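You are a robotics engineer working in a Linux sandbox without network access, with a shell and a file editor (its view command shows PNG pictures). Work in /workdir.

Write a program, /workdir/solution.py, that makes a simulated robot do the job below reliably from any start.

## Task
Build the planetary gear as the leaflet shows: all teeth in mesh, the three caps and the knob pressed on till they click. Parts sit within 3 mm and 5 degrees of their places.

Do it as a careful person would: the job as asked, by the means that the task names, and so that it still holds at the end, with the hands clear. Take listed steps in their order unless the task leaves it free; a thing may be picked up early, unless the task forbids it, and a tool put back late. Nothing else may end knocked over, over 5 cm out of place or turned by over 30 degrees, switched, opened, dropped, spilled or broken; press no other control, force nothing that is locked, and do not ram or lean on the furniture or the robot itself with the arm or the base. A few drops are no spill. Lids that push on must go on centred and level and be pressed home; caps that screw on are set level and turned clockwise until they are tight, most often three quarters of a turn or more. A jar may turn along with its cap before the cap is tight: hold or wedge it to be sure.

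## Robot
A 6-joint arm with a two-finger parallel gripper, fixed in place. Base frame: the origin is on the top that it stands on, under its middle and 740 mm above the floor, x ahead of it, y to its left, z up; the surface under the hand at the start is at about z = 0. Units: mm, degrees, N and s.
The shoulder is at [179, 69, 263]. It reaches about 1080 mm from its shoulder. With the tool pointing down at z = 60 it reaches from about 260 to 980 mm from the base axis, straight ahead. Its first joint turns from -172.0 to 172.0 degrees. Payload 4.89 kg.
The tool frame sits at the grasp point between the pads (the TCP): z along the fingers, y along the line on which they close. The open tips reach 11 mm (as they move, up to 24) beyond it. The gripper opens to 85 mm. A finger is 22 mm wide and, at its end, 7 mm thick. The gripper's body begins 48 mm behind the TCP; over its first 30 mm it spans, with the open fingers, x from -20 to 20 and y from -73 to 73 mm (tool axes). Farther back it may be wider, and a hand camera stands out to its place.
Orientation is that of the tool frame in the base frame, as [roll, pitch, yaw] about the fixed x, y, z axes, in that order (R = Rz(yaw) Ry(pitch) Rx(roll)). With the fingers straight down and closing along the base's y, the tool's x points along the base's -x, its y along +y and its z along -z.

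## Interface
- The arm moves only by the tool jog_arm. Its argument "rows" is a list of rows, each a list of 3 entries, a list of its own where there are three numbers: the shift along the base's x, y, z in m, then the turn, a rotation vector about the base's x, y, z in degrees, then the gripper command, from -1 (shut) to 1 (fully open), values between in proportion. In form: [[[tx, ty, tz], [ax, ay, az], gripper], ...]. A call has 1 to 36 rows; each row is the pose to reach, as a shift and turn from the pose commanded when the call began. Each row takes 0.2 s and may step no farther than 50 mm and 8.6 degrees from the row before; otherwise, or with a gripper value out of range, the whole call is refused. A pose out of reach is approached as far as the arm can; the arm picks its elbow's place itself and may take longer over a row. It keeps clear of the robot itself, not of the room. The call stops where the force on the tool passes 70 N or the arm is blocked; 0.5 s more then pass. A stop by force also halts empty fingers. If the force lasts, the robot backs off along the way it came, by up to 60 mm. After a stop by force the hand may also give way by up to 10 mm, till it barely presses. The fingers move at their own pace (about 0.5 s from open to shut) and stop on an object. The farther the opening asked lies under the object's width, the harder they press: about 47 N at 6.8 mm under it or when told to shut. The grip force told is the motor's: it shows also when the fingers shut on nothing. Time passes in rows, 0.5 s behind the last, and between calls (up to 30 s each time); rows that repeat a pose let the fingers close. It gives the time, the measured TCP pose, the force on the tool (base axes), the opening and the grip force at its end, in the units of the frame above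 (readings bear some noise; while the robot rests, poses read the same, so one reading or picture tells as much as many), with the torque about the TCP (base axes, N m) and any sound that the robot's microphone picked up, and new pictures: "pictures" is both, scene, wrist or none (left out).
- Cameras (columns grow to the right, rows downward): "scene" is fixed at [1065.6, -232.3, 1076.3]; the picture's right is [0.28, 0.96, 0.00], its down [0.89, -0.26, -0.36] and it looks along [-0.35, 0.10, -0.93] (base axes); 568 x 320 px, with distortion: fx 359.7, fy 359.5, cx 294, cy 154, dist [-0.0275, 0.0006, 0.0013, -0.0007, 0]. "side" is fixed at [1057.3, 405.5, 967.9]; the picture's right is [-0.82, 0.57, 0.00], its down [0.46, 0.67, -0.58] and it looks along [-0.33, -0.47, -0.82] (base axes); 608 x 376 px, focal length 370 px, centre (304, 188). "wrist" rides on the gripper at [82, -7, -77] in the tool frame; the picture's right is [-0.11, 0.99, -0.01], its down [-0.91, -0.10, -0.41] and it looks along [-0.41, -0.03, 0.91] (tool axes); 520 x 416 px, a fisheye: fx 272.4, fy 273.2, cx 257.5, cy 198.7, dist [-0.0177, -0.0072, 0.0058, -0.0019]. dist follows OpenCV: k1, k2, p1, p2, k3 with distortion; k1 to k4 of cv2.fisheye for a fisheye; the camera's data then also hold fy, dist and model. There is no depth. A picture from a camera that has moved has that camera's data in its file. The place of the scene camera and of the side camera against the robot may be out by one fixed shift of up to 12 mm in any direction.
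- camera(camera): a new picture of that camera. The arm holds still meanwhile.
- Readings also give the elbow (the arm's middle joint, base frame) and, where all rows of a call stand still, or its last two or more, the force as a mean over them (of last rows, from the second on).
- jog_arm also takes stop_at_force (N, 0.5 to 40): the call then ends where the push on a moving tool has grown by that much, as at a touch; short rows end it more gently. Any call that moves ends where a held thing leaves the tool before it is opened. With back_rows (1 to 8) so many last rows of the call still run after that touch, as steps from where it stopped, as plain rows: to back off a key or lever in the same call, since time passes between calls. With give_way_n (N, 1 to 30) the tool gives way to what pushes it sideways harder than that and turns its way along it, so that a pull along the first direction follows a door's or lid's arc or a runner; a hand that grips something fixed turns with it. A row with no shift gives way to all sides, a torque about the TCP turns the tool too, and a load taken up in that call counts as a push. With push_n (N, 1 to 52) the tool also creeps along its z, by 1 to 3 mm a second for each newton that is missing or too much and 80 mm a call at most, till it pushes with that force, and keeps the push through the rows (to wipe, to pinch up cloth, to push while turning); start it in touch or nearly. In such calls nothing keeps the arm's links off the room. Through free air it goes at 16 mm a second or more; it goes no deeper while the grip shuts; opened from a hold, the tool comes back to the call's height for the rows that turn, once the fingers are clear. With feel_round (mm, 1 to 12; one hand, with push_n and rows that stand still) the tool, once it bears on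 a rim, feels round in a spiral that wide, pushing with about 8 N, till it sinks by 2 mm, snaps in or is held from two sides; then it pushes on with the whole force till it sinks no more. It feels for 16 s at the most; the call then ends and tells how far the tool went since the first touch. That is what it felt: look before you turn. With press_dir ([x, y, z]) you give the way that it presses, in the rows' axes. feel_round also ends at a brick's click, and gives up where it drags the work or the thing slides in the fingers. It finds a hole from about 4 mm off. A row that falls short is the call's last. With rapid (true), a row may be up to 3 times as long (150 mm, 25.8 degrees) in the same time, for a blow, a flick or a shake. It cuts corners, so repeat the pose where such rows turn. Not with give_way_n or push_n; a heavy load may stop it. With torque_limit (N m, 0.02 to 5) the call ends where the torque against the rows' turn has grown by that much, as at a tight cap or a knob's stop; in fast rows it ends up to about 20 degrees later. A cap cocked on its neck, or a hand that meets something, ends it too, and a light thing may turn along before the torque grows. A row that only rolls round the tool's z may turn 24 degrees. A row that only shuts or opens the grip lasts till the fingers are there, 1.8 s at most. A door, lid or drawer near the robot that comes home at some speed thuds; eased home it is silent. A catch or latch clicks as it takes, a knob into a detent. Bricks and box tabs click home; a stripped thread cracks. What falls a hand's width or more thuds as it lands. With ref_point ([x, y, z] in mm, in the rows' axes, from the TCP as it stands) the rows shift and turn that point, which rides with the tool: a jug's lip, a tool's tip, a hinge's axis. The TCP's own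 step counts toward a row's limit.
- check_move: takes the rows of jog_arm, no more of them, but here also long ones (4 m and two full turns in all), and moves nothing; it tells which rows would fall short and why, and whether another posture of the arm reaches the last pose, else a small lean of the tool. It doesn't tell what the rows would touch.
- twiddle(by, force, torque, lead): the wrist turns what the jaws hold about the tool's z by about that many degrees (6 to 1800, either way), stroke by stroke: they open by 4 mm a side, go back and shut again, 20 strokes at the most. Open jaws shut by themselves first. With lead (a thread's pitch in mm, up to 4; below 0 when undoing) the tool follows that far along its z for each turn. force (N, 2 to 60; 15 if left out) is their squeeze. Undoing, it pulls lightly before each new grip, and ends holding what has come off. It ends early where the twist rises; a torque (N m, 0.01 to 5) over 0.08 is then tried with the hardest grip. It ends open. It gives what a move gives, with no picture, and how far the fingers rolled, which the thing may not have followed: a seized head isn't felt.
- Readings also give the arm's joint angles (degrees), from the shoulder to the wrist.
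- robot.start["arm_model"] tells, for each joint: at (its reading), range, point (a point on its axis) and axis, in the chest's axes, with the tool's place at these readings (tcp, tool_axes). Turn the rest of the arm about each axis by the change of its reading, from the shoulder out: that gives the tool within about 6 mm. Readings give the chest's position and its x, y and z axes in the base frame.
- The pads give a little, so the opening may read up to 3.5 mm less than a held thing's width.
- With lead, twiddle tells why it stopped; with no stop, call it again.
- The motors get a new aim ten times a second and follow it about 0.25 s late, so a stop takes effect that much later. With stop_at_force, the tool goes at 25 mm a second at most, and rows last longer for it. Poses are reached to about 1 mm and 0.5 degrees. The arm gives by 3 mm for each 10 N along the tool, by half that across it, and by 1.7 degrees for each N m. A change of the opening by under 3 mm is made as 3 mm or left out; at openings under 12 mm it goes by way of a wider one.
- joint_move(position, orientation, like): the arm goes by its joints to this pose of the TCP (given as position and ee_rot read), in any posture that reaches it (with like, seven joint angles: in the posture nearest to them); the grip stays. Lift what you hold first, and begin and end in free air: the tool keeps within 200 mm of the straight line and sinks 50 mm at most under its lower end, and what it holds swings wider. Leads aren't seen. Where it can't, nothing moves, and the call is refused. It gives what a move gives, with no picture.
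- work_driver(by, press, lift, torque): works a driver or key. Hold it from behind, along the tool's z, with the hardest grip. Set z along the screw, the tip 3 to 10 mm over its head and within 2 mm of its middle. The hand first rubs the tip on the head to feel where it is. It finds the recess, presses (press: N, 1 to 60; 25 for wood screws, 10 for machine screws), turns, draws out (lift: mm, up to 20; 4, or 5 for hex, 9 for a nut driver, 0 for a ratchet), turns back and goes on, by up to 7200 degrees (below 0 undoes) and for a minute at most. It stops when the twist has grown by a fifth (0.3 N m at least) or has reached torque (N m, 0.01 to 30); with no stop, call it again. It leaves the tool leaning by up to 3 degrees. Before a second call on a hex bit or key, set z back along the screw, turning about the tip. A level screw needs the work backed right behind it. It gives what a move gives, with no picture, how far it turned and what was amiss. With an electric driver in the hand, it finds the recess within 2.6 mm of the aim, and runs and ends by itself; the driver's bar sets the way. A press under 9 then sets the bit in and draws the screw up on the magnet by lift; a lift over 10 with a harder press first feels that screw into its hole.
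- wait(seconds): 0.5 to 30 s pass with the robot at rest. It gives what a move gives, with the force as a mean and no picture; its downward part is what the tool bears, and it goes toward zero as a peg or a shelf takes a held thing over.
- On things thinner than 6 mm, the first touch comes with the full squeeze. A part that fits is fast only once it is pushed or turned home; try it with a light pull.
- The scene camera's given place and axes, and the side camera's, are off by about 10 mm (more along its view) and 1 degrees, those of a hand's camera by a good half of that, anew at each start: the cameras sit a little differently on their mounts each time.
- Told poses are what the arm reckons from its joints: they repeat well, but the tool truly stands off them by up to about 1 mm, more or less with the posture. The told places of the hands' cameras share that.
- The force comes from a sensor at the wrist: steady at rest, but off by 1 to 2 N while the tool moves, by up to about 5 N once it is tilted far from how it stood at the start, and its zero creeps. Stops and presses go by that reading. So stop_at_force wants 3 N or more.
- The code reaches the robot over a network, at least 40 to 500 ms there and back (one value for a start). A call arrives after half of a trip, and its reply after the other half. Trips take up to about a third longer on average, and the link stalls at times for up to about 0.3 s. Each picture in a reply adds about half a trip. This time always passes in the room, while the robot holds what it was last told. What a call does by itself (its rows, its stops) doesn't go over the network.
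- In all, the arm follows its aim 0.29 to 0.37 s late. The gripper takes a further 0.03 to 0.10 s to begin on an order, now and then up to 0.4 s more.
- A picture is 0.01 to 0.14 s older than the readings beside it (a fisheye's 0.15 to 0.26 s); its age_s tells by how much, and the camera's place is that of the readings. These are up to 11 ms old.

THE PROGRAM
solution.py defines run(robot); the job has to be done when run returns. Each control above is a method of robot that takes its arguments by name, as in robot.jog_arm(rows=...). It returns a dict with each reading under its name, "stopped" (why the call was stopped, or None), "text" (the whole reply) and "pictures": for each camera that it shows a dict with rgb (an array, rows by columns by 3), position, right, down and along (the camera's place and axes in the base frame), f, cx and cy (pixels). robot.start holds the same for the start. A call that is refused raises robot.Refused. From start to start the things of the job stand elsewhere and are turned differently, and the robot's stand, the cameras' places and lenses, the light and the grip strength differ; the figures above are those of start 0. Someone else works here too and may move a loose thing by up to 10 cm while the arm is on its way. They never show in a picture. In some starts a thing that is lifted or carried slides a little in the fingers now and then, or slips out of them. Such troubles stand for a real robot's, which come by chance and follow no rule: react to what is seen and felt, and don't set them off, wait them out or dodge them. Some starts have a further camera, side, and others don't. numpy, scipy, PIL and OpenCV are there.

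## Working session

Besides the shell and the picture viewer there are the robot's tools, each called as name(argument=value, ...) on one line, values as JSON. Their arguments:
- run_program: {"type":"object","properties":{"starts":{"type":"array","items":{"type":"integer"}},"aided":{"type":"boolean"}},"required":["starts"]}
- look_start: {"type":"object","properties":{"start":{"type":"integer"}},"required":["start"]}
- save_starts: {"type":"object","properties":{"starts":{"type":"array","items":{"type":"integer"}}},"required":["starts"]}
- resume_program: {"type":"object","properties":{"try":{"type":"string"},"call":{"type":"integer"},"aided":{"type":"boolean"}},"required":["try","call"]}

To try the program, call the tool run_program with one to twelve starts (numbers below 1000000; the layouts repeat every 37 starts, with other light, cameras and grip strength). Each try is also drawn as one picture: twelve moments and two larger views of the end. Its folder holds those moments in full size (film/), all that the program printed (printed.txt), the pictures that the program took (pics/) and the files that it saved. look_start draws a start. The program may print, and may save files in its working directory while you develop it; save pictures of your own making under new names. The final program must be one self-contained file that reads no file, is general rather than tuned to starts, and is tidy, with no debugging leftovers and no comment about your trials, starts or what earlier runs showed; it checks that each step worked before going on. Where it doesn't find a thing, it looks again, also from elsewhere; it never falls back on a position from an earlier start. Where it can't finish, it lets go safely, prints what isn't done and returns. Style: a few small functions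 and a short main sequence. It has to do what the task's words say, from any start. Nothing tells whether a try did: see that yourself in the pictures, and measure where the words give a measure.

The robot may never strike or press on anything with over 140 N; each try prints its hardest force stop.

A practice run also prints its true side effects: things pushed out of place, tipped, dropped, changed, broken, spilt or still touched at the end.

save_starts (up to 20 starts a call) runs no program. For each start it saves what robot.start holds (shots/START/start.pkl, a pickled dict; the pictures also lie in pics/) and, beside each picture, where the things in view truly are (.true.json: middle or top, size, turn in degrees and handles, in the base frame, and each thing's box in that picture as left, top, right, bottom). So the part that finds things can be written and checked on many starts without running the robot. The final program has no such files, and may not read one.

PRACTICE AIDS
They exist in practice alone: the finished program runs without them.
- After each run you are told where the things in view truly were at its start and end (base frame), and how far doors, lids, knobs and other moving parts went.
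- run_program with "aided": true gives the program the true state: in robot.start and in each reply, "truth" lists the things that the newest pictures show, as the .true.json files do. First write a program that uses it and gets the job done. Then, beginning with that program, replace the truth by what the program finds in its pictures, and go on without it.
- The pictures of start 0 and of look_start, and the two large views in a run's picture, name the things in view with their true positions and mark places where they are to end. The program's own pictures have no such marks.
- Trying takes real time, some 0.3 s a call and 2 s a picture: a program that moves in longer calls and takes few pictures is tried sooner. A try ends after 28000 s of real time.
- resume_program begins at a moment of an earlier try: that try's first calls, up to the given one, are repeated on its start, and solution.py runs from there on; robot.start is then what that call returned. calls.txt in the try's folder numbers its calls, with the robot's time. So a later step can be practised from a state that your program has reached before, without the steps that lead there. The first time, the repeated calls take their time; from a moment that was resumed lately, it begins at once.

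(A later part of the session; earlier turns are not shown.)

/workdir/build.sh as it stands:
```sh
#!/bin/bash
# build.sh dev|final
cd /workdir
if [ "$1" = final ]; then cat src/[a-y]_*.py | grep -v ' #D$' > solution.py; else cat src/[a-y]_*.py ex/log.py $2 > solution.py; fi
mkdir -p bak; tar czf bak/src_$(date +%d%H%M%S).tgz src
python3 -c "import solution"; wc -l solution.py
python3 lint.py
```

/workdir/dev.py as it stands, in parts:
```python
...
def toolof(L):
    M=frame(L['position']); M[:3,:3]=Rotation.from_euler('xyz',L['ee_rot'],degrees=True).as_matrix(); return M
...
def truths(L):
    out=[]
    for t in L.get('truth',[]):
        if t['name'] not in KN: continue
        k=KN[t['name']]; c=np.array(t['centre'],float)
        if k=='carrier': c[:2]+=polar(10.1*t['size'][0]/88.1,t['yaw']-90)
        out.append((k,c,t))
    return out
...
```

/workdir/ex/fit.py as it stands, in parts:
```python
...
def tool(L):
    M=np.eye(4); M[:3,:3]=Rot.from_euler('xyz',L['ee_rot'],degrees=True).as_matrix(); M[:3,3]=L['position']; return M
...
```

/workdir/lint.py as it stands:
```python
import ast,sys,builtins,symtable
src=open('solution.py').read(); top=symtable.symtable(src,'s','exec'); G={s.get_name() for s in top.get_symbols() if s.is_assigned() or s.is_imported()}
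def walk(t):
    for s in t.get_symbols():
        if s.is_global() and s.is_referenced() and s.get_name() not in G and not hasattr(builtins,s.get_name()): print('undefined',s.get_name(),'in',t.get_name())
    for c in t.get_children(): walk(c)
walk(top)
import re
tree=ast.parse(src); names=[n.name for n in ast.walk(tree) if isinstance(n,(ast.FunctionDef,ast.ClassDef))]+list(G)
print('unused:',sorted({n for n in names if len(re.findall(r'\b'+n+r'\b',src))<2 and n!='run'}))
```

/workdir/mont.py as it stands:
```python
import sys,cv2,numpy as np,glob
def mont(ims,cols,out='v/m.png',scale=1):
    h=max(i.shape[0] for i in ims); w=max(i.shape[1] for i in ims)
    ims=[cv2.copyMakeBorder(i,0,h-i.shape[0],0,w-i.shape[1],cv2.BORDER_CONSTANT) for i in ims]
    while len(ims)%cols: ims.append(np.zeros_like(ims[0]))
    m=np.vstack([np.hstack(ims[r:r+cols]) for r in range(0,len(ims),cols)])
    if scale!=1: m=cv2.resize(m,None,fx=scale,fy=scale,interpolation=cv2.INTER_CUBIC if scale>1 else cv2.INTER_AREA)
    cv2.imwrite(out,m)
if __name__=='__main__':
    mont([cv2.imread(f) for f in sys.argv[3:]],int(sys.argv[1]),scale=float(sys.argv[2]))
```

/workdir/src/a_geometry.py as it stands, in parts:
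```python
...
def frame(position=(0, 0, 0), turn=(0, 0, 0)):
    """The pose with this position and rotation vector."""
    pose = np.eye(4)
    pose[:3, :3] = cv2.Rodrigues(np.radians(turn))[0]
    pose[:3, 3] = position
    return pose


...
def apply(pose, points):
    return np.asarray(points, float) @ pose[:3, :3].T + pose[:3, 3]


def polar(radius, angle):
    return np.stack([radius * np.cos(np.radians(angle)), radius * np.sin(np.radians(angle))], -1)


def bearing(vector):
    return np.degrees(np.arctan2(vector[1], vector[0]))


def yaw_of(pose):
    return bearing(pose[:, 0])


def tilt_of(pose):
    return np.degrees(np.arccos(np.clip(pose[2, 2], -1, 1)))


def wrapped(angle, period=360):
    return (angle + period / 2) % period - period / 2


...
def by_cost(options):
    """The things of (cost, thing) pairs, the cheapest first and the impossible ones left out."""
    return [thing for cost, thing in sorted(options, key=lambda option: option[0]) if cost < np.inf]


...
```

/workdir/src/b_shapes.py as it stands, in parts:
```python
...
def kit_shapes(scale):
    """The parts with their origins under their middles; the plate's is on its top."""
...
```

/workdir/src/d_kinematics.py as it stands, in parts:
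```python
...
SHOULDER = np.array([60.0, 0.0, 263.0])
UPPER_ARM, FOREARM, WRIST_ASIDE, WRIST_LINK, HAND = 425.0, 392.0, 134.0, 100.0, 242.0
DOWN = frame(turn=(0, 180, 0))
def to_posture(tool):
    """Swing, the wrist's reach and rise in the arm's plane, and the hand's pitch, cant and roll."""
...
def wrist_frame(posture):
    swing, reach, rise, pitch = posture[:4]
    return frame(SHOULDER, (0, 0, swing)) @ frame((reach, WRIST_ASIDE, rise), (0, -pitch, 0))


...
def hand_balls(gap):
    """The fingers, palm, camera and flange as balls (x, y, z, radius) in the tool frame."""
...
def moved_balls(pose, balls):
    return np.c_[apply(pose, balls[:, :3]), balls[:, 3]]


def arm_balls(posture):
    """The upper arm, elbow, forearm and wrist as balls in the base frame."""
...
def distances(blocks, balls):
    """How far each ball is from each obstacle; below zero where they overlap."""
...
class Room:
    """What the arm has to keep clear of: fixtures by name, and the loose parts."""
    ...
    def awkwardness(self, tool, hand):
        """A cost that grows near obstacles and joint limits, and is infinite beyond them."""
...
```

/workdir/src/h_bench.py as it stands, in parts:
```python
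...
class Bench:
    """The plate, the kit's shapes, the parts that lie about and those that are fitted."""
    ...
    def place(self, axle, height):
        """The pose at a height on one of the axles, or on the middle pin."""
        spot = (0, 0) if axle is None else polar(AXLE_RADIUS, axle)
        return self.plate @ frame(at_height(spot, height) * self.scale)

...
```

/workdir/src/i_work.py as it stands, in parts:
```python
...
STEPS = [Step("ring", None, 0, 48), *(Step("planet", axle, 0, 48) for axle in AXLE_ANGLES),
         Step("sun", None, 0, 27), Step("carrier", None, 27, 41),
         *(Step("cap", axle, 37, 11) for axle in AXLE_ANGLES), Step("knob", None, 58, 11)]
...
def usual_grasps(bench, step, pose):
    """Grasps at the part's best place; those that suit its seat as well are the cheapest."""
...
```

View /workdir/runs/026_start112/film.png

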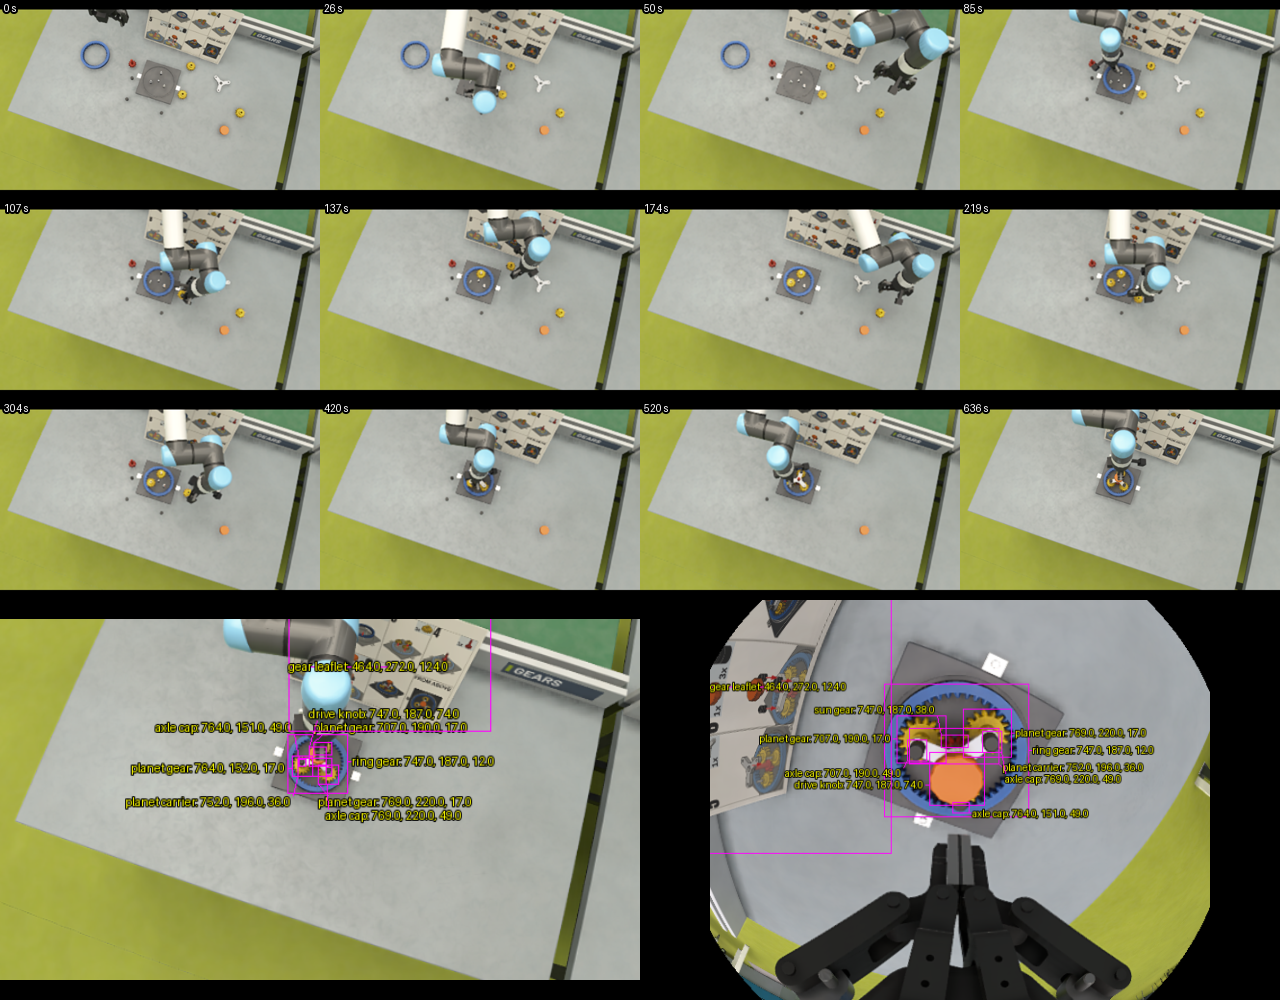

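```bash
cd /workdir && cp solution.py final_026.py && ./build.sh dev
```

```text
1500 solution.py
unused: ['__getattr__']
```

run_program(starts=[112], aided=true)

```text
start 112: the program ran to its end; ended at 1047 s after 585 calls; force stops 0; side effects: none; picture: runs/027_start112/film.png
truly, at the start (base frame, mm): ring gear middle [683.0, -172.0, 0.0], turned 49.0 degrees; planet gear middle [805.0, 622.0, 6.0], turned -87.0 degrees; planet gear middle [783.0, 319.0, 6.0], turned 43.0 degrees; planet gear middle [626.0, 331.0, 6.0], turned 61.0 degrees; sun gear middle [686.0, 33.0, 26.0], turned -141.0 degrees; planet carrier middle [674.0, 509.0, -2.0], turned 21.0 degrees; axle cap middle [899.0, 239.0, 1.0], turned -138.0 degrees; axle cap middle [761.0, 51.0, 1.0], turned -52.0 degrees; axle cap middle [872.0, 54.0, 1.0], turned -90.0 degrees; drive knob middle [910.0, 557.0, 5.0], turned -106.0 degrees; gear leaflet middle [461.0, 272.0, 124.0], turned 83.0 degrees
truly, at the end (base frame, mm): ring gear middle [747.0, 187.0, 12.0], turned 90.0 degrees; planet gear middle [769.0, 220.0, 17.0], turned -101.0 degrees; planet gear middle [707.0, 190.0, 17.0], turned -51.0 degrees; planet gear middle [764.0, 152.0, 17.0], turned 68.0 degrees; sun gear middle [747.0, 187.0, 38.0], turned -109.0 degrees; planet carrier middle [752.0, 195.0, 36.0], turned -34.0 degrees; axle cap middle [764.0, 151.0, 49.0], turned -72.0 degrees; axle cap middle [707.0, 190.0, 49.0], turned -146.0 degrees; axle cap middle [769.0, 220.0, 49.0], turned -170.0 degrees; drive knob middle [747.0, 187.0, 74.0], turned -78.0 degrees; gear leaflet middle [463.0, 272.0, 124.0], turned 83.0 degrees
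Going on with the planet: the part slipped out of the fingers.
Going on with the planet: the planet has to be stood upright first.
Going on with the planet: the planet has to be stood upright first.
Going on with the planet: the planet has to be stood upright first.
Going on with the planet: the planet has to be stood upright first.
Going on with the cap: the part slipped out of the fingers.
Going on with the cap: the cap has to be stood upright first.
Going on with the cap: the cap seems to have moved.
The planetary gear is built.
```

```bash
cd /workdir && cat > leafmove.py <<'E'
import glob,pickle,sys,numpy as np
for d in sorted(glob.glob(f'runs/{sys.argv[1]}*')):
    try: R=pickle.load(open(d+'/rec.pkl','rb'))
    except Exception: continue
    last=None
    for n,L in enumerate(R['shots']):
        for t in L.get('truth',[]):
            if 'leaflet' in t['name']:
                c=(*t['centre'],t['yaw'])
                if last and np.abs(np.subtract(c,last[0])).max()>0.25: print(d,'shots',last[1],n,'t',last[2],L['t'],last[0],c)
                last=(c,n,L['t'])
E
python leafmove.py 027; python leafmove.py 02[0-5]; python leafmove.py 01
```

```text
runs/027_start112 shots 121 124 t 1000.4 1021.3 (461.0, 272.0, 124.0, 83.0) (463.0, 272.0, 124.0, 83.0)
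runs/020_start1 shots 79 83 t 709.0 749.5 (461.0, 272.0, 124.0, 83.0) (462.0, 272.0, 124.0, 83.0)
runs/023_start1 shots 64 67 t 535.7 564.7 (461.0, 272.0, 124.0, 83.0) (462.0, 272.0, 124.0, 83.0)
runs/023_start18 shots 43 44 t 385.0 398.6 (374.0, 199.0, 135.0, 92.0) (374.0, 200.0, 135.0, 92.0)
runs/023_start34 shots 45 46 t 314.2 337.3 (372.0, -194.0, 135.0, 88.0) (371.0, -194.0, 135.0, 88.0)
runs/024_start15 shots 98 102 t 778.6 825.9 (445.0, 171.0, 122.0, 88.0) (445.0, 171.0, 122.0, 89.0)
runs/024_start8 shots 110 114 t 878.1 905.8 (469.0, 235.0, 116.0, 87.0) (469.0, 234.0, 116.0, 87.0)
runs/017_start5 shots 41 42 t 299.5 306.8 (607.0, -513.0, 125.0, -175.0) (607.0, -516.0, 125.0, -175.0)
runs/018_start1 shots 69 79 t 641.5 715.1 (461.0, 272.0, 124.0, 83.0) (462.0, 272.0, 124.0, 83.0)
runs/018_start10 shots 88 89 t 654.4 665.0 (398.0, -22.0, 126.0, 84.0) (396.0, -22.0, 126.0, 84.0)
runs/018_start15 shots 89 94 t 698.6 733.6 (445.0, 171.0, 122.0, 88.0) (444.0, 172.0, 122.0, 89.0)
runs/018_start9 shots 50 51 t 350.9 354.0 (470.0, 256.0, 138.0, 85.0) (470.0, 257.0, 138.0, 85.0)
runs/018_start9 shots 51 52 t 354.0 377.4 (470.0, 257.0, 138.0, 85.0) (470.0, 256.0, 138.0, 85.0)
runs/018_start9 shots 111 114 t 814.7 835.4 (470.0, 256.0, 138.0, 85.0) (469.0, 257.0, 138.0, 85.0)
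```

```bash
cd /workdir && awk '$3>=995 && $3<=1025' runs/027_start112/moves.txt; tail -25 runs/027_start112/log.txt; cat dev.py | head -40
```

```text
551 t 997.0 [853.4, 423.7, 85.6] [175.1, -6.4, 95.9] F [-0.5, 0.2, -1.4] gap 0.0 39.0   
552 t 998.7 [865.9, 479.9, 84.0] [-179.9, -10.1, 59.8] F [-1.1, 0.0, -1.2] gap 0.0 39.5   
553 t 1000.4 [865.9, 479.8, 83.6] [-179.9, -10.1, 59.8] F [-1.2, -0.3, -1.3] gap 84.7 0.0   PIC121
555 t 1006.1 [902.8, 550.7, 49.8] [174.8, 38.1, -163.8] F [-0.7, 0.5, -6.2] gap 68.8 0.0   
556 t 1007.1 [903.0, 552.8, 50.0] [-180.0, 39.9, -155.6] F [-1.0, 0.2, -6.8] gap 68.8 0.0   
557 t 1008.4 [903.0, 552.8, 50.0] [179.9, 39.9, -155.7] F [-1.0, 0.4, -6.6] gap 68.8 0.0   PIC122
558 t 1009.4 [902.9, 552.6, 50.2] [-179.9, 40.3, -152.2] F [-1.5, 0.8, -6.5] gap 50.7 0.0   
559 t 1011.3 [904.4, 552.9, 26.5] [179.9, 40.0, -152.3] F [-1.1, 0.8, -6.0] gap 50.7 0.0   
560 t 1013.5 [903.8, 553.2, 25.8] [179.9, 40.1, -152.3] F [-1.5, 0.6, -6.4] gap 45.1 48.2   
561 t 1014.6 [903.8, 553.1, 49.7] [179.9, 40.0, -152.3] F [-1.3, 0.8, -6.5] gap 45.1 48.1   
562 t 1015.9 [903.8, 553.1, 49.5] [179.9, 40.1, -152.3] F [-1.0, 0.2, -6.3] gap 45.1 47.1   PIC123
564 t 1019.9 [741.7, 181.0, 112.8] [180.0, 39.9, -125.0] F [-2.5, 0.1, -4.5] gap 45.1 47.3   
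565 t 1021.3 [741.7, 181.1, 112.7] [180.0, 39.9, -124.9] F [-2.6, 0.2, -4.3] gap 45.1 48.0   PIC124
566 t 1022.2 [742.0, 180.7, 108.7] [180.0, 39.9, -124.4] F [-2.8, 0.1, -4.2] gap 45.1 47.5   
567 t 1023.2 [741.9, 180.7, 108.4] [179.6, 40.2, -124.7] F [-3.1, 0.2, -3.9] gap 45.1 48.1   
568 t 1024.1 [741.9, 180.6, 108.4] [179.5, 40.2, -124.7] F [-3.0, 0.3, -3.9] gap 45.1 47.3   
569 t 1025.0 [741.7, 180.8, 108.3] [-179.5, 40.3, -124.6] F [-3.3, 0.5, -4.1] gap 45.1 47.9   
  darkness 0.26384225 0.32358497
  chosen 0 47 0 [  6.83 630.07  58.84   0.     0.   -53.17] 0
  press [769.3 219.8  81.6] [-0.8  0.6  0.4] False
  press [769.3 219.9  81.4] [-2.2  0.2  5.9] False
  press [769.5 220.   81.2] [-5.3  0.  12. ] False
   ! 547 t 990.0 [769.8, 219.7, 80.3] [179.7, 0.0, -119.9] F [-6.0, -1.0, 16.1] gap 0.0 39.0 snap  
  press [769.8 219.7  80.3] [-6.  -1.  16.1] True
STEP Step(kind='knob', axle=None, height=58, entry=11) 992.0
  loose 121 knob(910,557)1.5
  examine 121 (910.44,556.52,-7.65) yaw -5.4 tilt 0.0 0.51
  chosen 56 96 51 [  25.83  767.66 -117.08   39.99   -0.8     0.95] 0
  part knob 121 122 (910.49,556.44,-7.94) yaw -2.3 tilt 0.0 0.51 0.34 TRUE-EST [-0.49  0.56  0.94] yaw -106.0 tilt 0
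  still 0.32
  gripped 45.1 44.8 48.2
  chosen 0 36 51 [ -7.93 487.06 -17.18  20.7   35.15 -56.6 ] 0
  plate seen [0.14 1.07 0.15] [ -7.82 486.58  -0.22  20.84  34.83 -56.32]
  down [ 0.82 -0.17  1.11 -0.25 -0.01 -0.29] [-3.1  0.2 -3.1] 45.1 False stopped in row 7: the force on the tool changed by as much a
  seated 125 [ 0.29  0.01 -0.  ] 0.41 TRUE-EST [ 0.79 -0.13  2.18] yaw -78.0 tilt 0
  chosen 0 25 0 [  4.39 598.53  87.41   0.     0.   -55.61] 0
  press [746.3 187.4 110.5] [-0.5  0.4  0.5] False
  press [746.4 187.4 110.4] [-1.6  0.1  5.9] False
  press [746.6 187.3 110.2] [-2.6  0.2 12.2] False
   ! 582 t 1043.0 [746.4, 187.2, 109.2] [-179.7, -0.1, -120.0] F [-3.6, 0.1, 16.4] gap 0.0 39.0 snap  
  press [746.4 187.2 109.2] [-3.6  0.1 16.4] True
cpu 175.783847542
import glob,pickle,json,time,sys
import numpy as np
np.set_printoptions(suppress=True,precision=2,linewidth=170)
for f in sorted(glob.glob('/workdir/src/[a-y]_*.py')): exec(compile(open(f).read(),f,'exec'))
from mont import mont
def toolof(L):
    M=frame(L['position']); M[:3,:3]=Rotation.from_euler('xyz',L['ee_rot'],degrees=True).as_matrix(); return M
def wview(L,err=np.eye(4)): return View(L['pictures']['wrist'],toolof(L),L['finger_gap'],err)
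def overlay(v,shape,pose,size=440,text='',pad=1.25,draw=True):
    pts,px,n=v.outline(shape,pose); allp=v.pixels(apply(pose,shape.rims[:,:3]))
    c=(allp.max(0)+allp.min(0))/2; r=(allp.max(0)-allp.min(0)).max()/2*pad+4; k=2*r/size
    img=np.asarray(v.lens['rgb'])[...,::-1].copy(); e=cv2.morphologyEx(v.clear,cv2.MORPH_GRADIENT,np.ones((2,2)))>0
    if draw: img[e]=(255,0,255)
    im=cv2.warpAffine(img,np.array([[k,0,c[0]-r],[0,k,c[1]-r]]),(size,size),flags=cv2.INTER_CUBIC|cv2.WARP_INVERSE_MAP)
    if draw:
        for p in (px-c+r)/k: cv2.circle(im,(int(round(p[0])),int(round(p[1]))),1,(0,255,0),-1)
    cv2.putText(im,text,(3,14),0,.5,(0,0,255),1); return im
def ps(p): return f"({p[0,3]:.2f},{p[1,3]:.2f},{p[2,3]:.2f}) yaw {yaw_of(p):.1f} tilt {tilt_of(p):.1f}"
KN={'ring gear':'ring','planet gear':'planet','sun gear':'sun','planet carrier':'carrier','axle cap':'cap','drive knob':'knob','gear leaflet':'leaflet'}
def truths(L):
    out=[]
    for t in L.get('truth',[]):
        if t['name'] not in KN: continue
        k=KN[t['name']]; c=np.array(t['centre'],float)
        if k=='carrier': c[:2]+=polar(10.1*t['size'][0]/88.1,t['yaw']-90)
        out.append((k,c,t))
    return out
class Run:
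    def __init__(s,name):
        s.d=glob.glob(f'/workdir/runs/{name}')[0]; s.R=pickle.load(open(s.d+'/rec.pkl','rb')); s.__dict__.update(s.R)
        s.files=sorted(glob.glob(s.d+'/pics/*wrist.png'),key=lambda f:int(f.split('/')[-1].split('_')[0]))
        if len(s.files)==len(s.shots)+1: s.files=s.files[1:]
        assert len(s.files)==len(s.shots),(len(s.files),len(s.shots))
        s.shapes=kit_shapes(s.scale)
    def view(s,n):
        L=s.shots[n]; L['pictures']['wrist']['rgb']=cv2.imread(s.files[n])[...,::-1].copy(); v=wview(L,s.err); v.n=n; return v
    def true(s,n,kind): return [(c,t) for k,c,t in truths(s.shots[n]) if k==kind]
ALL=['012_start0']+[f'013_start{i}' for i in range(1,13)]+[f'014_start{i}' for i in range(13,25)]+[f'015_start{i}' for i in range(25,37)]
def crop(v,c,r,size=220,text=''):
    p=v.pixels(np.array(c,float)); k=2*r*v.lens['f']/norm(v.pose[:3,3]-c)/size
```

```bash
cd /workdir && cat > leafgap.py <<'E'
from dev import *
import re,ast
def moves(d):
    out=[]
    for l in open(d+'/moves.txt'):
        m=re.match(r'(\d+) t ([\d.]+) (\[.*?\]) (\[.*?\])',l)
        if m: out.append((float(m.group(2)),toolof(dict(position=ast.literal_eval(m.group(3)),ee_rot=ast.literal_eval(m.group(4))))))
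    return out
names=['U%d'%i for i in range(14)]+['Eball']+['E%d'%i for i in range(5)]+['F%d'%i for i in range(14)]+['W%d'%i for i in range(4)]
if __name__=='__main__':
  for d,t0,t1 in [('027_start112',1000.4,1021.3),('020_start1',709,749.5),('023_start1',535.7,564.7),('023_start18',385,398.6),('023_start34',314.2,337.3),('024_start15',778.6,825.9),('024_start8',878.1,905.8),('017_start5',299.5,306.8),('018_start1',641.5,715.1),('018_start10',654.4,665),('018_start15',698.6,733.6),('018_start9',350.9,377.4),('018_start9',814.7,835.4)]:
    R=pickle.load(open(f'runs/{d}/rec.pkl','rb'))
    if 'fixtures' not in R: print(d,'no fixtures'); continue
    F=[R['fixtures'][k] for k in ('face','back')]
    best=[]
    for t,T in moves('runs/'+d):
        if t0<=t<=t1:
            B=arm_balls(to_posture(T)); D=distances(F,B).min(0)
            best.append((D.min(),t,D,B,T))
    g,t,D,B,T=min(best,key=lambda b:b[0])
    o=np.argsort(D)[:5]
    tl=[x for L in R['shots'] for x in L.get('truth',[]) if 'leaflet' in x['name']][0]
    print(d,t,to_posture(T),[(names[i],round(D[i],1)) for i in o],'ball in leaflet',apply(inv(R['leaflet']),B[o[0],:3]),'true',apply(inv(R['leaflet']),tl['centre']),tl['size'],'half',F[0][12:15])
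E
OMP_NUM_THREADS=1 python leafgap.py
```

```text
027_start112 1011.3 [  25.17  767.35 -115.35   39.97    1.73   -1.94] [('Eball', np.float64(8.4)), ('E2', np.float64(11.3)), ('E3', np.float64(12.3)), ('E1', np.float64(15.3)), ('E4', np.float64(18.2))] ball in leaflet [209.66 -67.52 336.68] true [ 96.01   1.65 131.65] [414.0, 190.0, 262.0] half [152.48 212.45  10.  ]
020_start1 740.8 [  24.91  766.12 -116.17   40.      3.09   -3.44] [('Eball', np.float64(9.6)), ('E2', np.float64(13.2)), ('E3', np.float64(14.7)), ('E1', np.float64(16.8)), ('E4', np.float64(20.8))] ball in leaflet [207.67 -68.82 337.56] true [ 95.18  -1.66 131.36] [414.0, 190.0, 262.0] half [151.8  214.53  10.  ]
023_start1 548.1 [  24.86  765.7  -115.75   39.8     3.13   -3.87] [('Eball', np.float64(9.5)), ('E2', np.float64(13.6)), ('E3', np.float64(15.1)), ('E1', np.float64(17.0)), ('E4', np.float64(21.3))] ball in leaflet [207.3  -67.97 338.6 ] true [ 95.13  -0.88 131.47] [414.0, 190.0, 262.0] half [152.18 215.04  10.  ]
023_start18 389.1 [ 30.79 795.83  -8.51 -41.66 -41.21 -36.24] [('Eball', np.float64(-7.7)), ('E0', np.float64(18.8)), ('E1', np.float64(24.8)), ('U10', np.float64(26.4)), ('U11', np.float64(26.5))] ball in leaflet [ 150.4  -183.84  352.34] true [ 99.78  -0.72 136.56] [431.0, 198.0, 272.0] half [158.55 223.77  10.  ]
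023_start34 319.8 [-37.79 446.51  27.7  -13.16  -9.01 -33.46] [('W0', np.float64(31.4)), ('F13', np.float64(58.0)), ('F12', np.float64(58.7)), ('F11', np.float64(61.1)), ('F10', np.float64(70.5))] ball in leaflet [ 54.8   75.68 293.71] true [ 98.14  -2.61 138.01] [435.0, 200.0, 275.0] half [159.32 224.83  10.  ]
024_start15 813.3 [ 21.97 787.59 -76.65  31.8    5.96  -9.19] [('Eball', np.float64(-8.9)), ('E1', np.float64(12.4)), ('E0', np.float64(12.6)), ('E2', np.float64(15.1)), ('E3', np.float64(20.2))] ball in leaflet [ 163.25 -165.17  327.94] true [ 90.87   0.15 125.85] [401.0, 184.0, 254.0] half [146.82 207.69  10.  ]
024_start8 891.9 [ 28.63 768.14 -82.21  29.09  14.22 156.65] [('E4', np.float64(47.6)), ('E3', np.float64(49.8)), ('F2', np.float64(50.8)), ('F1', np.float64(53.3)), ('E2', np.float64(55.0))] ball in leaflet [144.99  20.59 361.4 ] true [ 92.1   -0.34 125.3 ] [394.0, 181.0, 249.0] half [145.69 206.16  10.  ]
017_start5 304.3 [-50.03 615.13  11.07 -12.74   9.76  36.88] [('W3', np.float64(14.5)), ('W0', np.float64(37.2)), ('F13', np.float64(63.6)), ('W1', np.float64(83.8)), ('F12', np.float64(89.4))] ball in leaflet [ 47.74  17.73 261.74] true [ 99.05  -1.04 134.72] [427.0, 196.0, 270.0] half [156.85 221.44  10.  ]
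018_start1 654.0 [  25.27  766.61 -115.57   39.98    1.43   -1.71] [('Eball', np.float64(8.6)), ('E2', np.float64(11.4)), ('E3', np.float64(12.3)), ('E1', np.float64(15.5)), ('E4', np.float64(18.0))] ball in leaflet [210.3  -70.58 337.23] true [ 96.05  -0.67 131.28] [414.0, 190.0, 262.0] half [152.79 215.88  10.  ]
018_start10 658.0 [-34.48 413.61 -26.78   7.88  29.16 101.02] [('W0', np.float64(-10.8)), ('F13', np.float64(15.1)), ('F12', np.float64(19.9)), ('F11', np.float64(24.6)), ('W1', np.float64(31.1))] ball in leaflet [ 74.25 211.6  243.03] true [ 97.92   0.73 132.81] [422.0, 194.0, 267.0] half [155.54 219.64  10.  ]
018_start15 720.3 [ 21.65 787.03 -76.78  31.67   7.22 168.33] [('Eball', np.float64(-7.8)), ('E1', np.float64(13.6)), ('E0', np.float64(13.7)), ('E2', np.float64(16.3)), ('E3', np.float64(21.5))] ball in leaflet [ 163.43 -162.73  329.69] true [ 91.49   0.21 126.62] [401.0, 184.0, 254.0] half [147.16 208.17  10.  ]
018_start9 357.4 [ 10.22 796.68   4.6    0.51  -0.24 -19.68] [('Eball', np.float64(-10.0)), ('E0', np.float64(16.8)), ('E1', np.float64(20.8)), ('U11', np.float64(20.9)), ('U10', np.float64(21.8))] ball in leaflet [141.69  -4.18 360.72] true [104.61   2.23 142.9 ] [450.0, 206.0, 284.0] half [166.35 234.45  10.  ]
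018_start9 823.0 [ 11.12 786.84 -20.58  13.23   9.26 144.92] [('Eball', np.float64(-5.8)), ('E0', np.float64(20.4)), ('E1', np.float64(23.8)), ('U11', np.float64(26.7)), ('E2', np.float64(28.1))] ball in leaflet [147.66  -9.27 366.51] true [104.61   2.23 142.9 ] [450.0, 206.0, 284.0] half [166.35 234.45  10.  ]
```

```bash
cd /workdir && cat > elb.py <<'E'
from dev import *
rows=[]
for d in sorted(glob.glob('runs/02*'))+sorted(glob.glob('runs/018*')):
    try: R=pickle.load(open(d+'/rec.pkl','rb'))
    except Exception: continue
    for n,L in enumerate(R['shots']):
        p=to_posture(toolof(L)); span=np.hypot(*p[1:3])
        bend = np.arccos(np.clip((UPPER_ARM ** 2 + span ** 2 - FOREARM ** 2) / (2 * UPPER_ARM * span), -1, 1))
        x, z = polar(UPPER_ARM, bearing(p[1:3]) + np.degrees(bend))
        e=apply(inv(frame(SHOULDER,(0,0,p[0]))),L['elbow'])
        rows.append((span,p[3],p[4],x,z,*(e-(x,0,z))))
rows=np.array(rows)
for a in range(400,820,20):
    m=(rows[:,0]>=a)&(rows[:,0]<a+20)
    if m.any(): print(a,m.sum(),rows[m,5:].mean(0),rows[m,5:].std(0))
R=pickle.load(open('runs/027_start112/rec.pkl','rb'))
for n in (121,122,123,124): L=R['shots'][n]; print(L['joint angles'],L['elbow'],to_posture(toolof(L)))
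print(R['shots'][123]['text'])
print([t for t in R['shots'][124]['truth'] if 'leaflet' in t['name']])
E
OMP_NUM_THREADS=1 python elb.py
```

```text
400 229 [-0.03  6.99  0.07] [0.33 0.32 0.31]
420 306 [-0.05  7.    0.03] [0.33 0.32 0.32]
440 335 [-0.04  7.03  0.05] [0.35 0.3  0.33]
460 488 [-0.04  7.    0.03] [0.33 0.32 0.31]
480 460 [-0.04  6.99  0.03] [0.34 0.32 0.31]
500 576 [-0.07  7.01  0.05] [0.32 0.31 0.32]
520 553 [-0.06  7.01  0.08] [0.33 0.32 0.31]
540 583 [-0.01  7.    0.06] [0.33 0.31 0.31]
560 593 [-0.01  7.    0.03] [0.34 0.31 0.32]
580 538 [0.   7.01 0.03] [0.33 0.32 0.32]
600 602 [-0.02  6.99  0.05] [0.31 0.31 0.32]
620 567 [-0.01  6.99  0.06] [0.32 0.31 0.34]
640 483 [-0.03  6.99  0.07] [0.31 0.34 0.34]
660 349 [0.   6.97 0.07] [0.33 0.32 0.31]
680 296 [-0.01  6.98  0.06] [0.34 0.32 0.32]
700 339 [0.01 7.   0.05] [0.34 0.3  0.35]
720 261 [-0.    7.01  0.05] [0.32 0.33 0.35]
740 333 [0.   6.98 0.05] [0.31 0.32 0.37]
760 507 [-0.01  7.    0.07] [0.32 0.32 0.38]
780 220 [-0.01  6.99  0.07] [0.32 0.31 0.43]
800 12 [ 0.02  7.19 -0.22] [0.33 0.35 0.38]
[20.9, 73.5, 0.0, 27.7, 109.0, 83.6, 141.5] [437.9, 152.0, 384.0] [ 20.88 792.17  45.23   7.83   6.4  141.51]
[25.8, 78.7, 0.0, 37.7, 156.3, 90.9, 1.2] [432.1, 187.9, 346.1] [ 25.83 767.72 -91.48  39.89  -0.88   1.17]
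[25.2, 78.7, 0.0, 38.0, 156.7, 88.3, -1.9] [434.0, 183.9, 347.2] [ 25.2  766.75 -92.76  40.07   1.71  -1.91]
[-7.8, 39.6, 0.0, 107.1, 167.6, 55.2, -56.3] [330.0, -29.9, 590.0] [ -7.82 486.58  -0.22  20.84  34.83 -56.32]
t: 1015.9
position: [903.8, 553.1, 49.5]
ee_rot: [179.9, 40.1, -152.3]
force: [-1.0, 0.2, -6.3]
mean force: [-1.29, 0.37, -6.66]
torque: [0.26, -0.63, -0.08]
finger_gap: 45.1
grip_force: 47.1
joint angles: [25.2, 78.7, 0.0, 38.0, 156.7, 88.3, -1.9]
elbow: [434.0, 183.9, 347.2]
joints allow a turn about the tool's z of: [170.0, -170.0]
chest position: [-0.1, -0.0, 263.0]
chest axes: [[1.0, 0.0, 0.0], [0.0, 1.0, 0.0], [0.0, 0.0, 1.0]]
[{'name': 'gear leaflet', 'centre': [463.0, 272.0, 124.0], 'size': [414.0, 190.0, 262.0], 'yaw': 83.0, 'tilt': 0, 'foot_top_z': [-7.0, 255.0]}]
```

```bash
cd /workdir && cat > elb2.py <<'E'
from leafgap import *
rows=[]
for d in sorted(glob.glob('runs/02*'))+sorted(glob.glob('runs/01[2-9]*')):
    try: R=pickle.load(open(d+'/rec.pkl','rb')); M=moves(d); R['leaflet']
    except Exception: continue
    seen=[(L['t'],x) for L in R['shots'] for x in L.get('truth',[]) if 'leaflet' in x['name']]
    if not seen: continue
    tl=seen[0][1]
    way=min((tl['yaw']+90,tl['yaw']-90),key=lambda a:abs(wrapped(a-yaw_of(R['leaflet']))))
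    F=frame(tl['centre'],(0,0,way))@frame((-tl['size'][1]/2,0,-tl['size'][2]/2))
    w,dep,h=tl['size']
    edge=apply(F,np.c_[np.full(100,h/np.tan(np.radians(60))),np.linspace(-w/2,w/2,100),np.full(100,h)])
    moved=[(a[0],b[0]) for a,b in zip(seen,seen[1:]) if (a[1]['centre'],a[1]['yaw'])!=(b[1]['centre'],b[1]['yaw'])]
    pr=[];last=None
    for n,L in enumerate(R['shots']):
        k=[v for k,v in L.items() if 'hardest' in k]
        if k and k!=last: pr.append((R['shots'][n-1]['t'],L['t'])); last=k
    res=[]
    for t,T in M:
        p=to_posture(T); span=np.hypot(*p[1:3])
        bend = np.arccos(np.clip((UPPER_ARM ** 2 + span ** 2 - FOREARM ** 2) / (2 * UPPER_ARM * span), -1, 1))
        a=bearing(p[1:3]) + np.degrees(bend)
        E=frame(SHOULDER,(0,0,p[0]))@frame(turn=(0,-a,0))@frame((UPPER_ARM,0,0))
        q=apply(inv(E),edge)
        r=np.hypot(np.hypot(q[:,0],q[:,2]),q[:,1]-np.clip(q[:,1],0,200)); i=r.argmin()
        res.append((t,r[i],q[i],a))
    for k,(t,r,q,a) in enumerate(res):
        if r<100 and r<=min(x[1] for x in res if abs(x[0]-t)<12):
            rows.append((r,d[5:],t,q,a,any(a<=t<=b for a,b in moved),any(a-3<=t<=b+3 for a,b in pr)))
for r in sorted(rows,key=lambda r:r[0]): print(f'{r[0]:.1f}',r[1],r[2],r[3],f'{r[4]:.0f}','MOVED'*r[5],'PRESS'*r[6])
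E
OMP_NUM_THREADS=1 python elb2.py
```

```text
68.8 024_start15 182.2 [ -9.64  42.08 -68.15] 7  
69.2 021_start15 202.0 [ -9.61  41.19 -68.52] 7  
69.3 018_start15 263.4 [ -9.72  42.13 -68.61] 7  
69.5 025_start52 192.6 [ -9.76  42.21 -68.81] 8  
69.5 025_start52 194.2 [ -9.76  42.21 -68.81] 8  
72.2 020_start9 441.1 [-15.17 147.03 -70.64] 12  PRESS
74.0 027_start112 1013.5 [-12.53  85.87 -72.92] 9 MOVED 
74.1 021_start15 1259.0 [-10.3  142.21 -73.33] 8  PRESS
74.9 024_start15 811.4 [-11.42 145.07 -74.03] 8 MOVED PRESS
75.0 018_start1 654.0 [-12.6   85.37 -73.89] 9 MOVED 
75.2 020_start1 740.8 [-11.01  91.59 -74.4 ] 9 MOVED 
76.1 018_start15 720.3 [-11.12 151.97 -75.26] 8 MOVED PRESS
76.1 023_start1 548.1 [-11.25  91.93 -75.3 ] 9 MOVED 
77.0 025_start75 600.2 [-11.56  92.66 -76.1 ] 9  
79.1 018_start9 357.4 [-37.72 206.19 -69.25] 13 MOVED PRESS
80.0 023_start18 389.1 [-20.29 204.16 -77.25] 12 MOVED PRESS
81.0 020_start13 180.3 [-11.7  115.97 -80.18] 8  
82.2 023_start13 175.3 [-11.98 116.18 -81.33] 8  
82.3 019_start14 574.9 [-45.02 209.81 -68.24] 8  PRESS
83.3 018_start9 823.0 [-34.39 204.36 -75.69] 13 MOVED 
83.3 019_start13 338.4 [-12.32 116.59 -82.43] 8  
84.1 025_start46 296.8 [-19.78  58.01 -81.76] 14  
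84.2 018_start9 159.7 [-19.83  58.23 -81.85] 14  
86.9 025_start50 195.4 [-11.96  99.93 -86.09] 8  
91.6 025_start52 459.0 [-16.5  173.56 -90.06] 11  
91.7 020_start8 756.1 [-14.62  10.49 -90.49] 9  
92.7 014_start18 280.2 [-63.37 220.13 -64.61] 11  
93.7 023_start21 1088.5 [-15.99  60.16 -92.33] 9  
94.1 024_start8 424.4 [-15.47 174.53 -92.86] 10  
94.8 023_start29 478.5 [-63.07  -4.52 -70.68] 9  
96.1 023_start18 183.0 [-74.29 220.05 -57.64] 11  
96.2 017_start18 180.4 [-74.56 220.62 -57.12] 11  
96.2 025_start55 195.4 [-74.89 221.3  -56.48] 10  
96.2 024_start18 190.7 [-74.66 220.8  -57.03] 11  
96.5 022_start18 189.8 [-75.02 221.43 -56.81] 11  
96.7 021_start18 188.9 [-74.78 220.84 -57.65] 11  
98.8 013_start9 154.9 [-26.19  61.36 -95.29] 16  
99.9 013_start8 461.8 [-17.91  36.59 -98.24] 10  
99.9 020_start9 160.7 [-26.48  61.64 -96.32] 16  
```

```bash
cd /workdir && cat > elb3.py <<'E'
import dev
from dev import *
from types import SimpleNamespace as NS
old=dev.arm_balls
def new(posture):
    swing, reach, rise = posture[:3]
    span = np.hypot(reach, rise)
    bend = np.arccos(np.clip((UPPER_ARM ** 2 + span ** 2 - FOREARM ** 2) / (2 * UPPER_ARM * span), -1, 1))
    x, z = polar(UPPER_ARM, bearing((reach, rise)) + np.degrees(bend))
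    links = np.vstack([np.linspace((x / 3, 138, z / 3, 40), (x, 138, z, 40), 14),
                       np.linspace((x, 195, z, 83), (x, 95, z, 76), 4), np.linspace((x, 55, z, 59), (x, 20, z, 59), 2),
                       np.linspace((x, 7, z, 44), (reach, 7, rise, 40), 14)])
    wrist = np.array([(0, -WRIST_ASIDE, 0, 63), (0, -65, 0, 50), (0, 0, 0, 63), (WRIST_LINK, 0, 0, 70)])
    return np.vstack([moved_balls(frame(SHOULDER, (0, 0, swing)), links), moved_balls(wrist_frame(posture), wrist)])
done=set()
for d in sorted(glob.glob('runs/02*')+glob.glob('runs/01[6-9]*'),reverse=True):
    k=int(d.split('start')[1])%37
    if k in done: continue
    try: R=pickle.load(open(d+'/rec.pkl','rb')); R['fixtures']
    except Exception: continue
    done.add(k)
    parts={}
    for L in R['shots'][:14]:
        for kind,c,t in truths(L):
            if kind!='leaflet': parts[(kind,*c[:2].round())]=(kind,c,t)
    room=Room(); room.fixtures=R['fixtures']
    b=NS(arm=NS(room=room),shapes=kit_shapes(R['scale']),scale=R['scale'],plate=R['plate']); b.place=lambda a,h:Bench.place(b,a,h)
    for kind,c,t in parts.values():
        if norm(c[:2]-SHOULDER[:2])<900: continue
        step=[s for s in STEPS if s.kind==kind][0]
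        pose=frame((*c[:2],R['level']),(0,0,t['yaw']+90))
        out=[]
        for f in (old,new):
            dev.arm_balls=f
            O=by_cost((o.cost+room.awkwardness(o.tool,hand_balls(o.gap)),(o.cost+room.awkwardness(o.tool,hand_balls(o.gap)),o)) for o in usual_grasps(b,step,pose))
            if O:
                p=to_posture(O[0][1].tool)
                out.append(f"n {len(O)} cost {O[0][0]:.0f} tilt {tilt_of(O[0][1].tool@DOWN):.0f} gap {distances([room.fixtures['face']],new(p)).min():.1f}")
            else: out.append('NONE')
        print(d[5:],k,kind,c[:2],' | '.join(out),flush=True)
print(sorted(set(range(37))-done))
E
OMP_NUM_THREADS=1 python elb3.py
```

```text
027_start112 1 planet [805. 622.] n 225 cost 29 tilt 24 gap 43.5 | n 214 cost 29 tilt 24 gap 51.4
027_start112 1 knob [910. 557.] n 31 cost 35 tilt 40 gap -4.6 | n 7 cost 66 tilt 40 gap 3.9
025_start72 35 carrier [987.65 286.02] n 65 cost 41 tilt 24 gap 27.7 | n 65 cost 41 tilt 24 gap 27.7
025_start72 35 cap [936. 421.] n 274 cost 35 tilt 24 gap 38.3 | n 254 cost 35 tilt 24 gap 38.3
025_start72 35 cap [988.  36.] n 624 cost 30 tilt 8 gap 44.1 | n 624 cost 30 tilt 8 gap 44.1
025_start71 34 cap [ 962. -410.] n 28 cost 70 tilt 40 gap 0.6 | n 28 cost 70 tilt 40 gap 0.6
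025_start62 25 cap [703. 752.] n 233 cost 34 tilt 24 gap 23.3 | n 220 cost 35 tilt 24 gap 24.0
025_start55 18 planet [629. 752.] n 346 cost 25 tilt 16 gap 47.2 | n 326 cost 25 tilt 16 gap 47.2
025_start55 18 planet [900. 568.] n 33 cost 46 tilt 40 gap 7.6 | n 33 cost 46 tilt 40 gap 7.6
025_start52 15 planet [780. 568.] n 571 cost 19 tilt 8 gap 67.3 | n 570 cost 19 tilt 8 gap 67.3
025_start52 15 planet [830. 688.] n 19 cost 62 tilt 40 gap -5.1 | n 5 cost 73 tilt 40 gap 4.2
025_start52 15 knob [931. 525.] n 12 cost 64 tilt 40 gap 4.9 | n 8 cost 65 tilt 40 gap 4.9
025_start50 13 planet [885. 438.] n 450 cost 23 tilt 8 gap 40.1 | n 449 cost 23 tilt 8 gap 40.1
025_start50 13 planet [863. 624.] n 71 cost 37 tilt 32 gap 9.1 | n 54 cost 40 tilt 40 gap 19.7
025_start46 9 planet [848. 583.] n 131 cost 31 tilt 24 gap 12.6 | n 115 cost 33 tilt 24 gap 12.6
025_start46 9 planet [910. 425.] n 249 cost 28 tilt 16 gap 17.9 | n 234 cost 28 tilt 16 gap 17.9
025_start46 9 cap [975. -39.] n 709 cost 27 tilt 8 gap 33.6 | n 709 cost 27 tilt 8 gap 33.6
025_start46 9 cap [882. 371.] n 725 cost 27 tilt 8 gap 37.0 | n 717 cost 27 tilt 8 gap 37.0
025_start46 9 knob [949. 354.] n 281 cost 24 tilt 24 gap 22.3 | n 278 cost 24 tilt 24 gap 22.3
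025_start45 8 cap [963.  56.] n 943 cost 23 tilt 8 gap 86.4 | n 943 cost 23 tilt 8 gap 86.4
025_start45 8 knob [822. 640.] n 213 cost 24 tilt 24 gap 24.1 | n 202 cost 24 tilt 24 gap 24.1
025_start43 6 cap [213. 963.] n 346 cost 29 tilt 16 gap 113.0 | n 346 cost 29 tilt 16 gap 113.0
024_start31 31 planet [ 829. -540.] n 411 cost 21 tilt 8 gap 189.0 | n 411 cost 21 tilt 8 gap 189.0
024_start21 21 cap [680. 700.] n 587 cost 27 tilt 8 gap 47.6 | n 573 cost 27 tilt 8 gap 47.6
022_start28 28 planet [845. 482.] n 450 cost 22 tilt 8 gap 40.6 | n 441 cost 22 tilt 8 gap 40.6
021_start17 17 cap [277. 966.] n 216 cost 33 tilt 24 gap 75.8 | n 216 cost 33 tilt 24 gap 75.8
020_start16 16 planet [752. 586.] n 641 cost 20 tilt 0 gap 37.2 | n 641 cost 20 tilt 8 gap 87.4
020_start16 16 sun [ 975. -109.] n 893 cost 20 tilt 8 gap 62.4 | n 893 cost 20 tilt 8 gap 62.4
019_start20 20 cap [599. 728.] n 760 cost 25 tilt 8 gap 69.2 | n 748 cost 25 tilt 8 gap 69.2
019_start14 14 knob [854. 503.] n 542 cost 17 tilt 16 gap 49.6 | n 541 cost 17 tilt 16 gap 49.6
[32, 33, 36]
```

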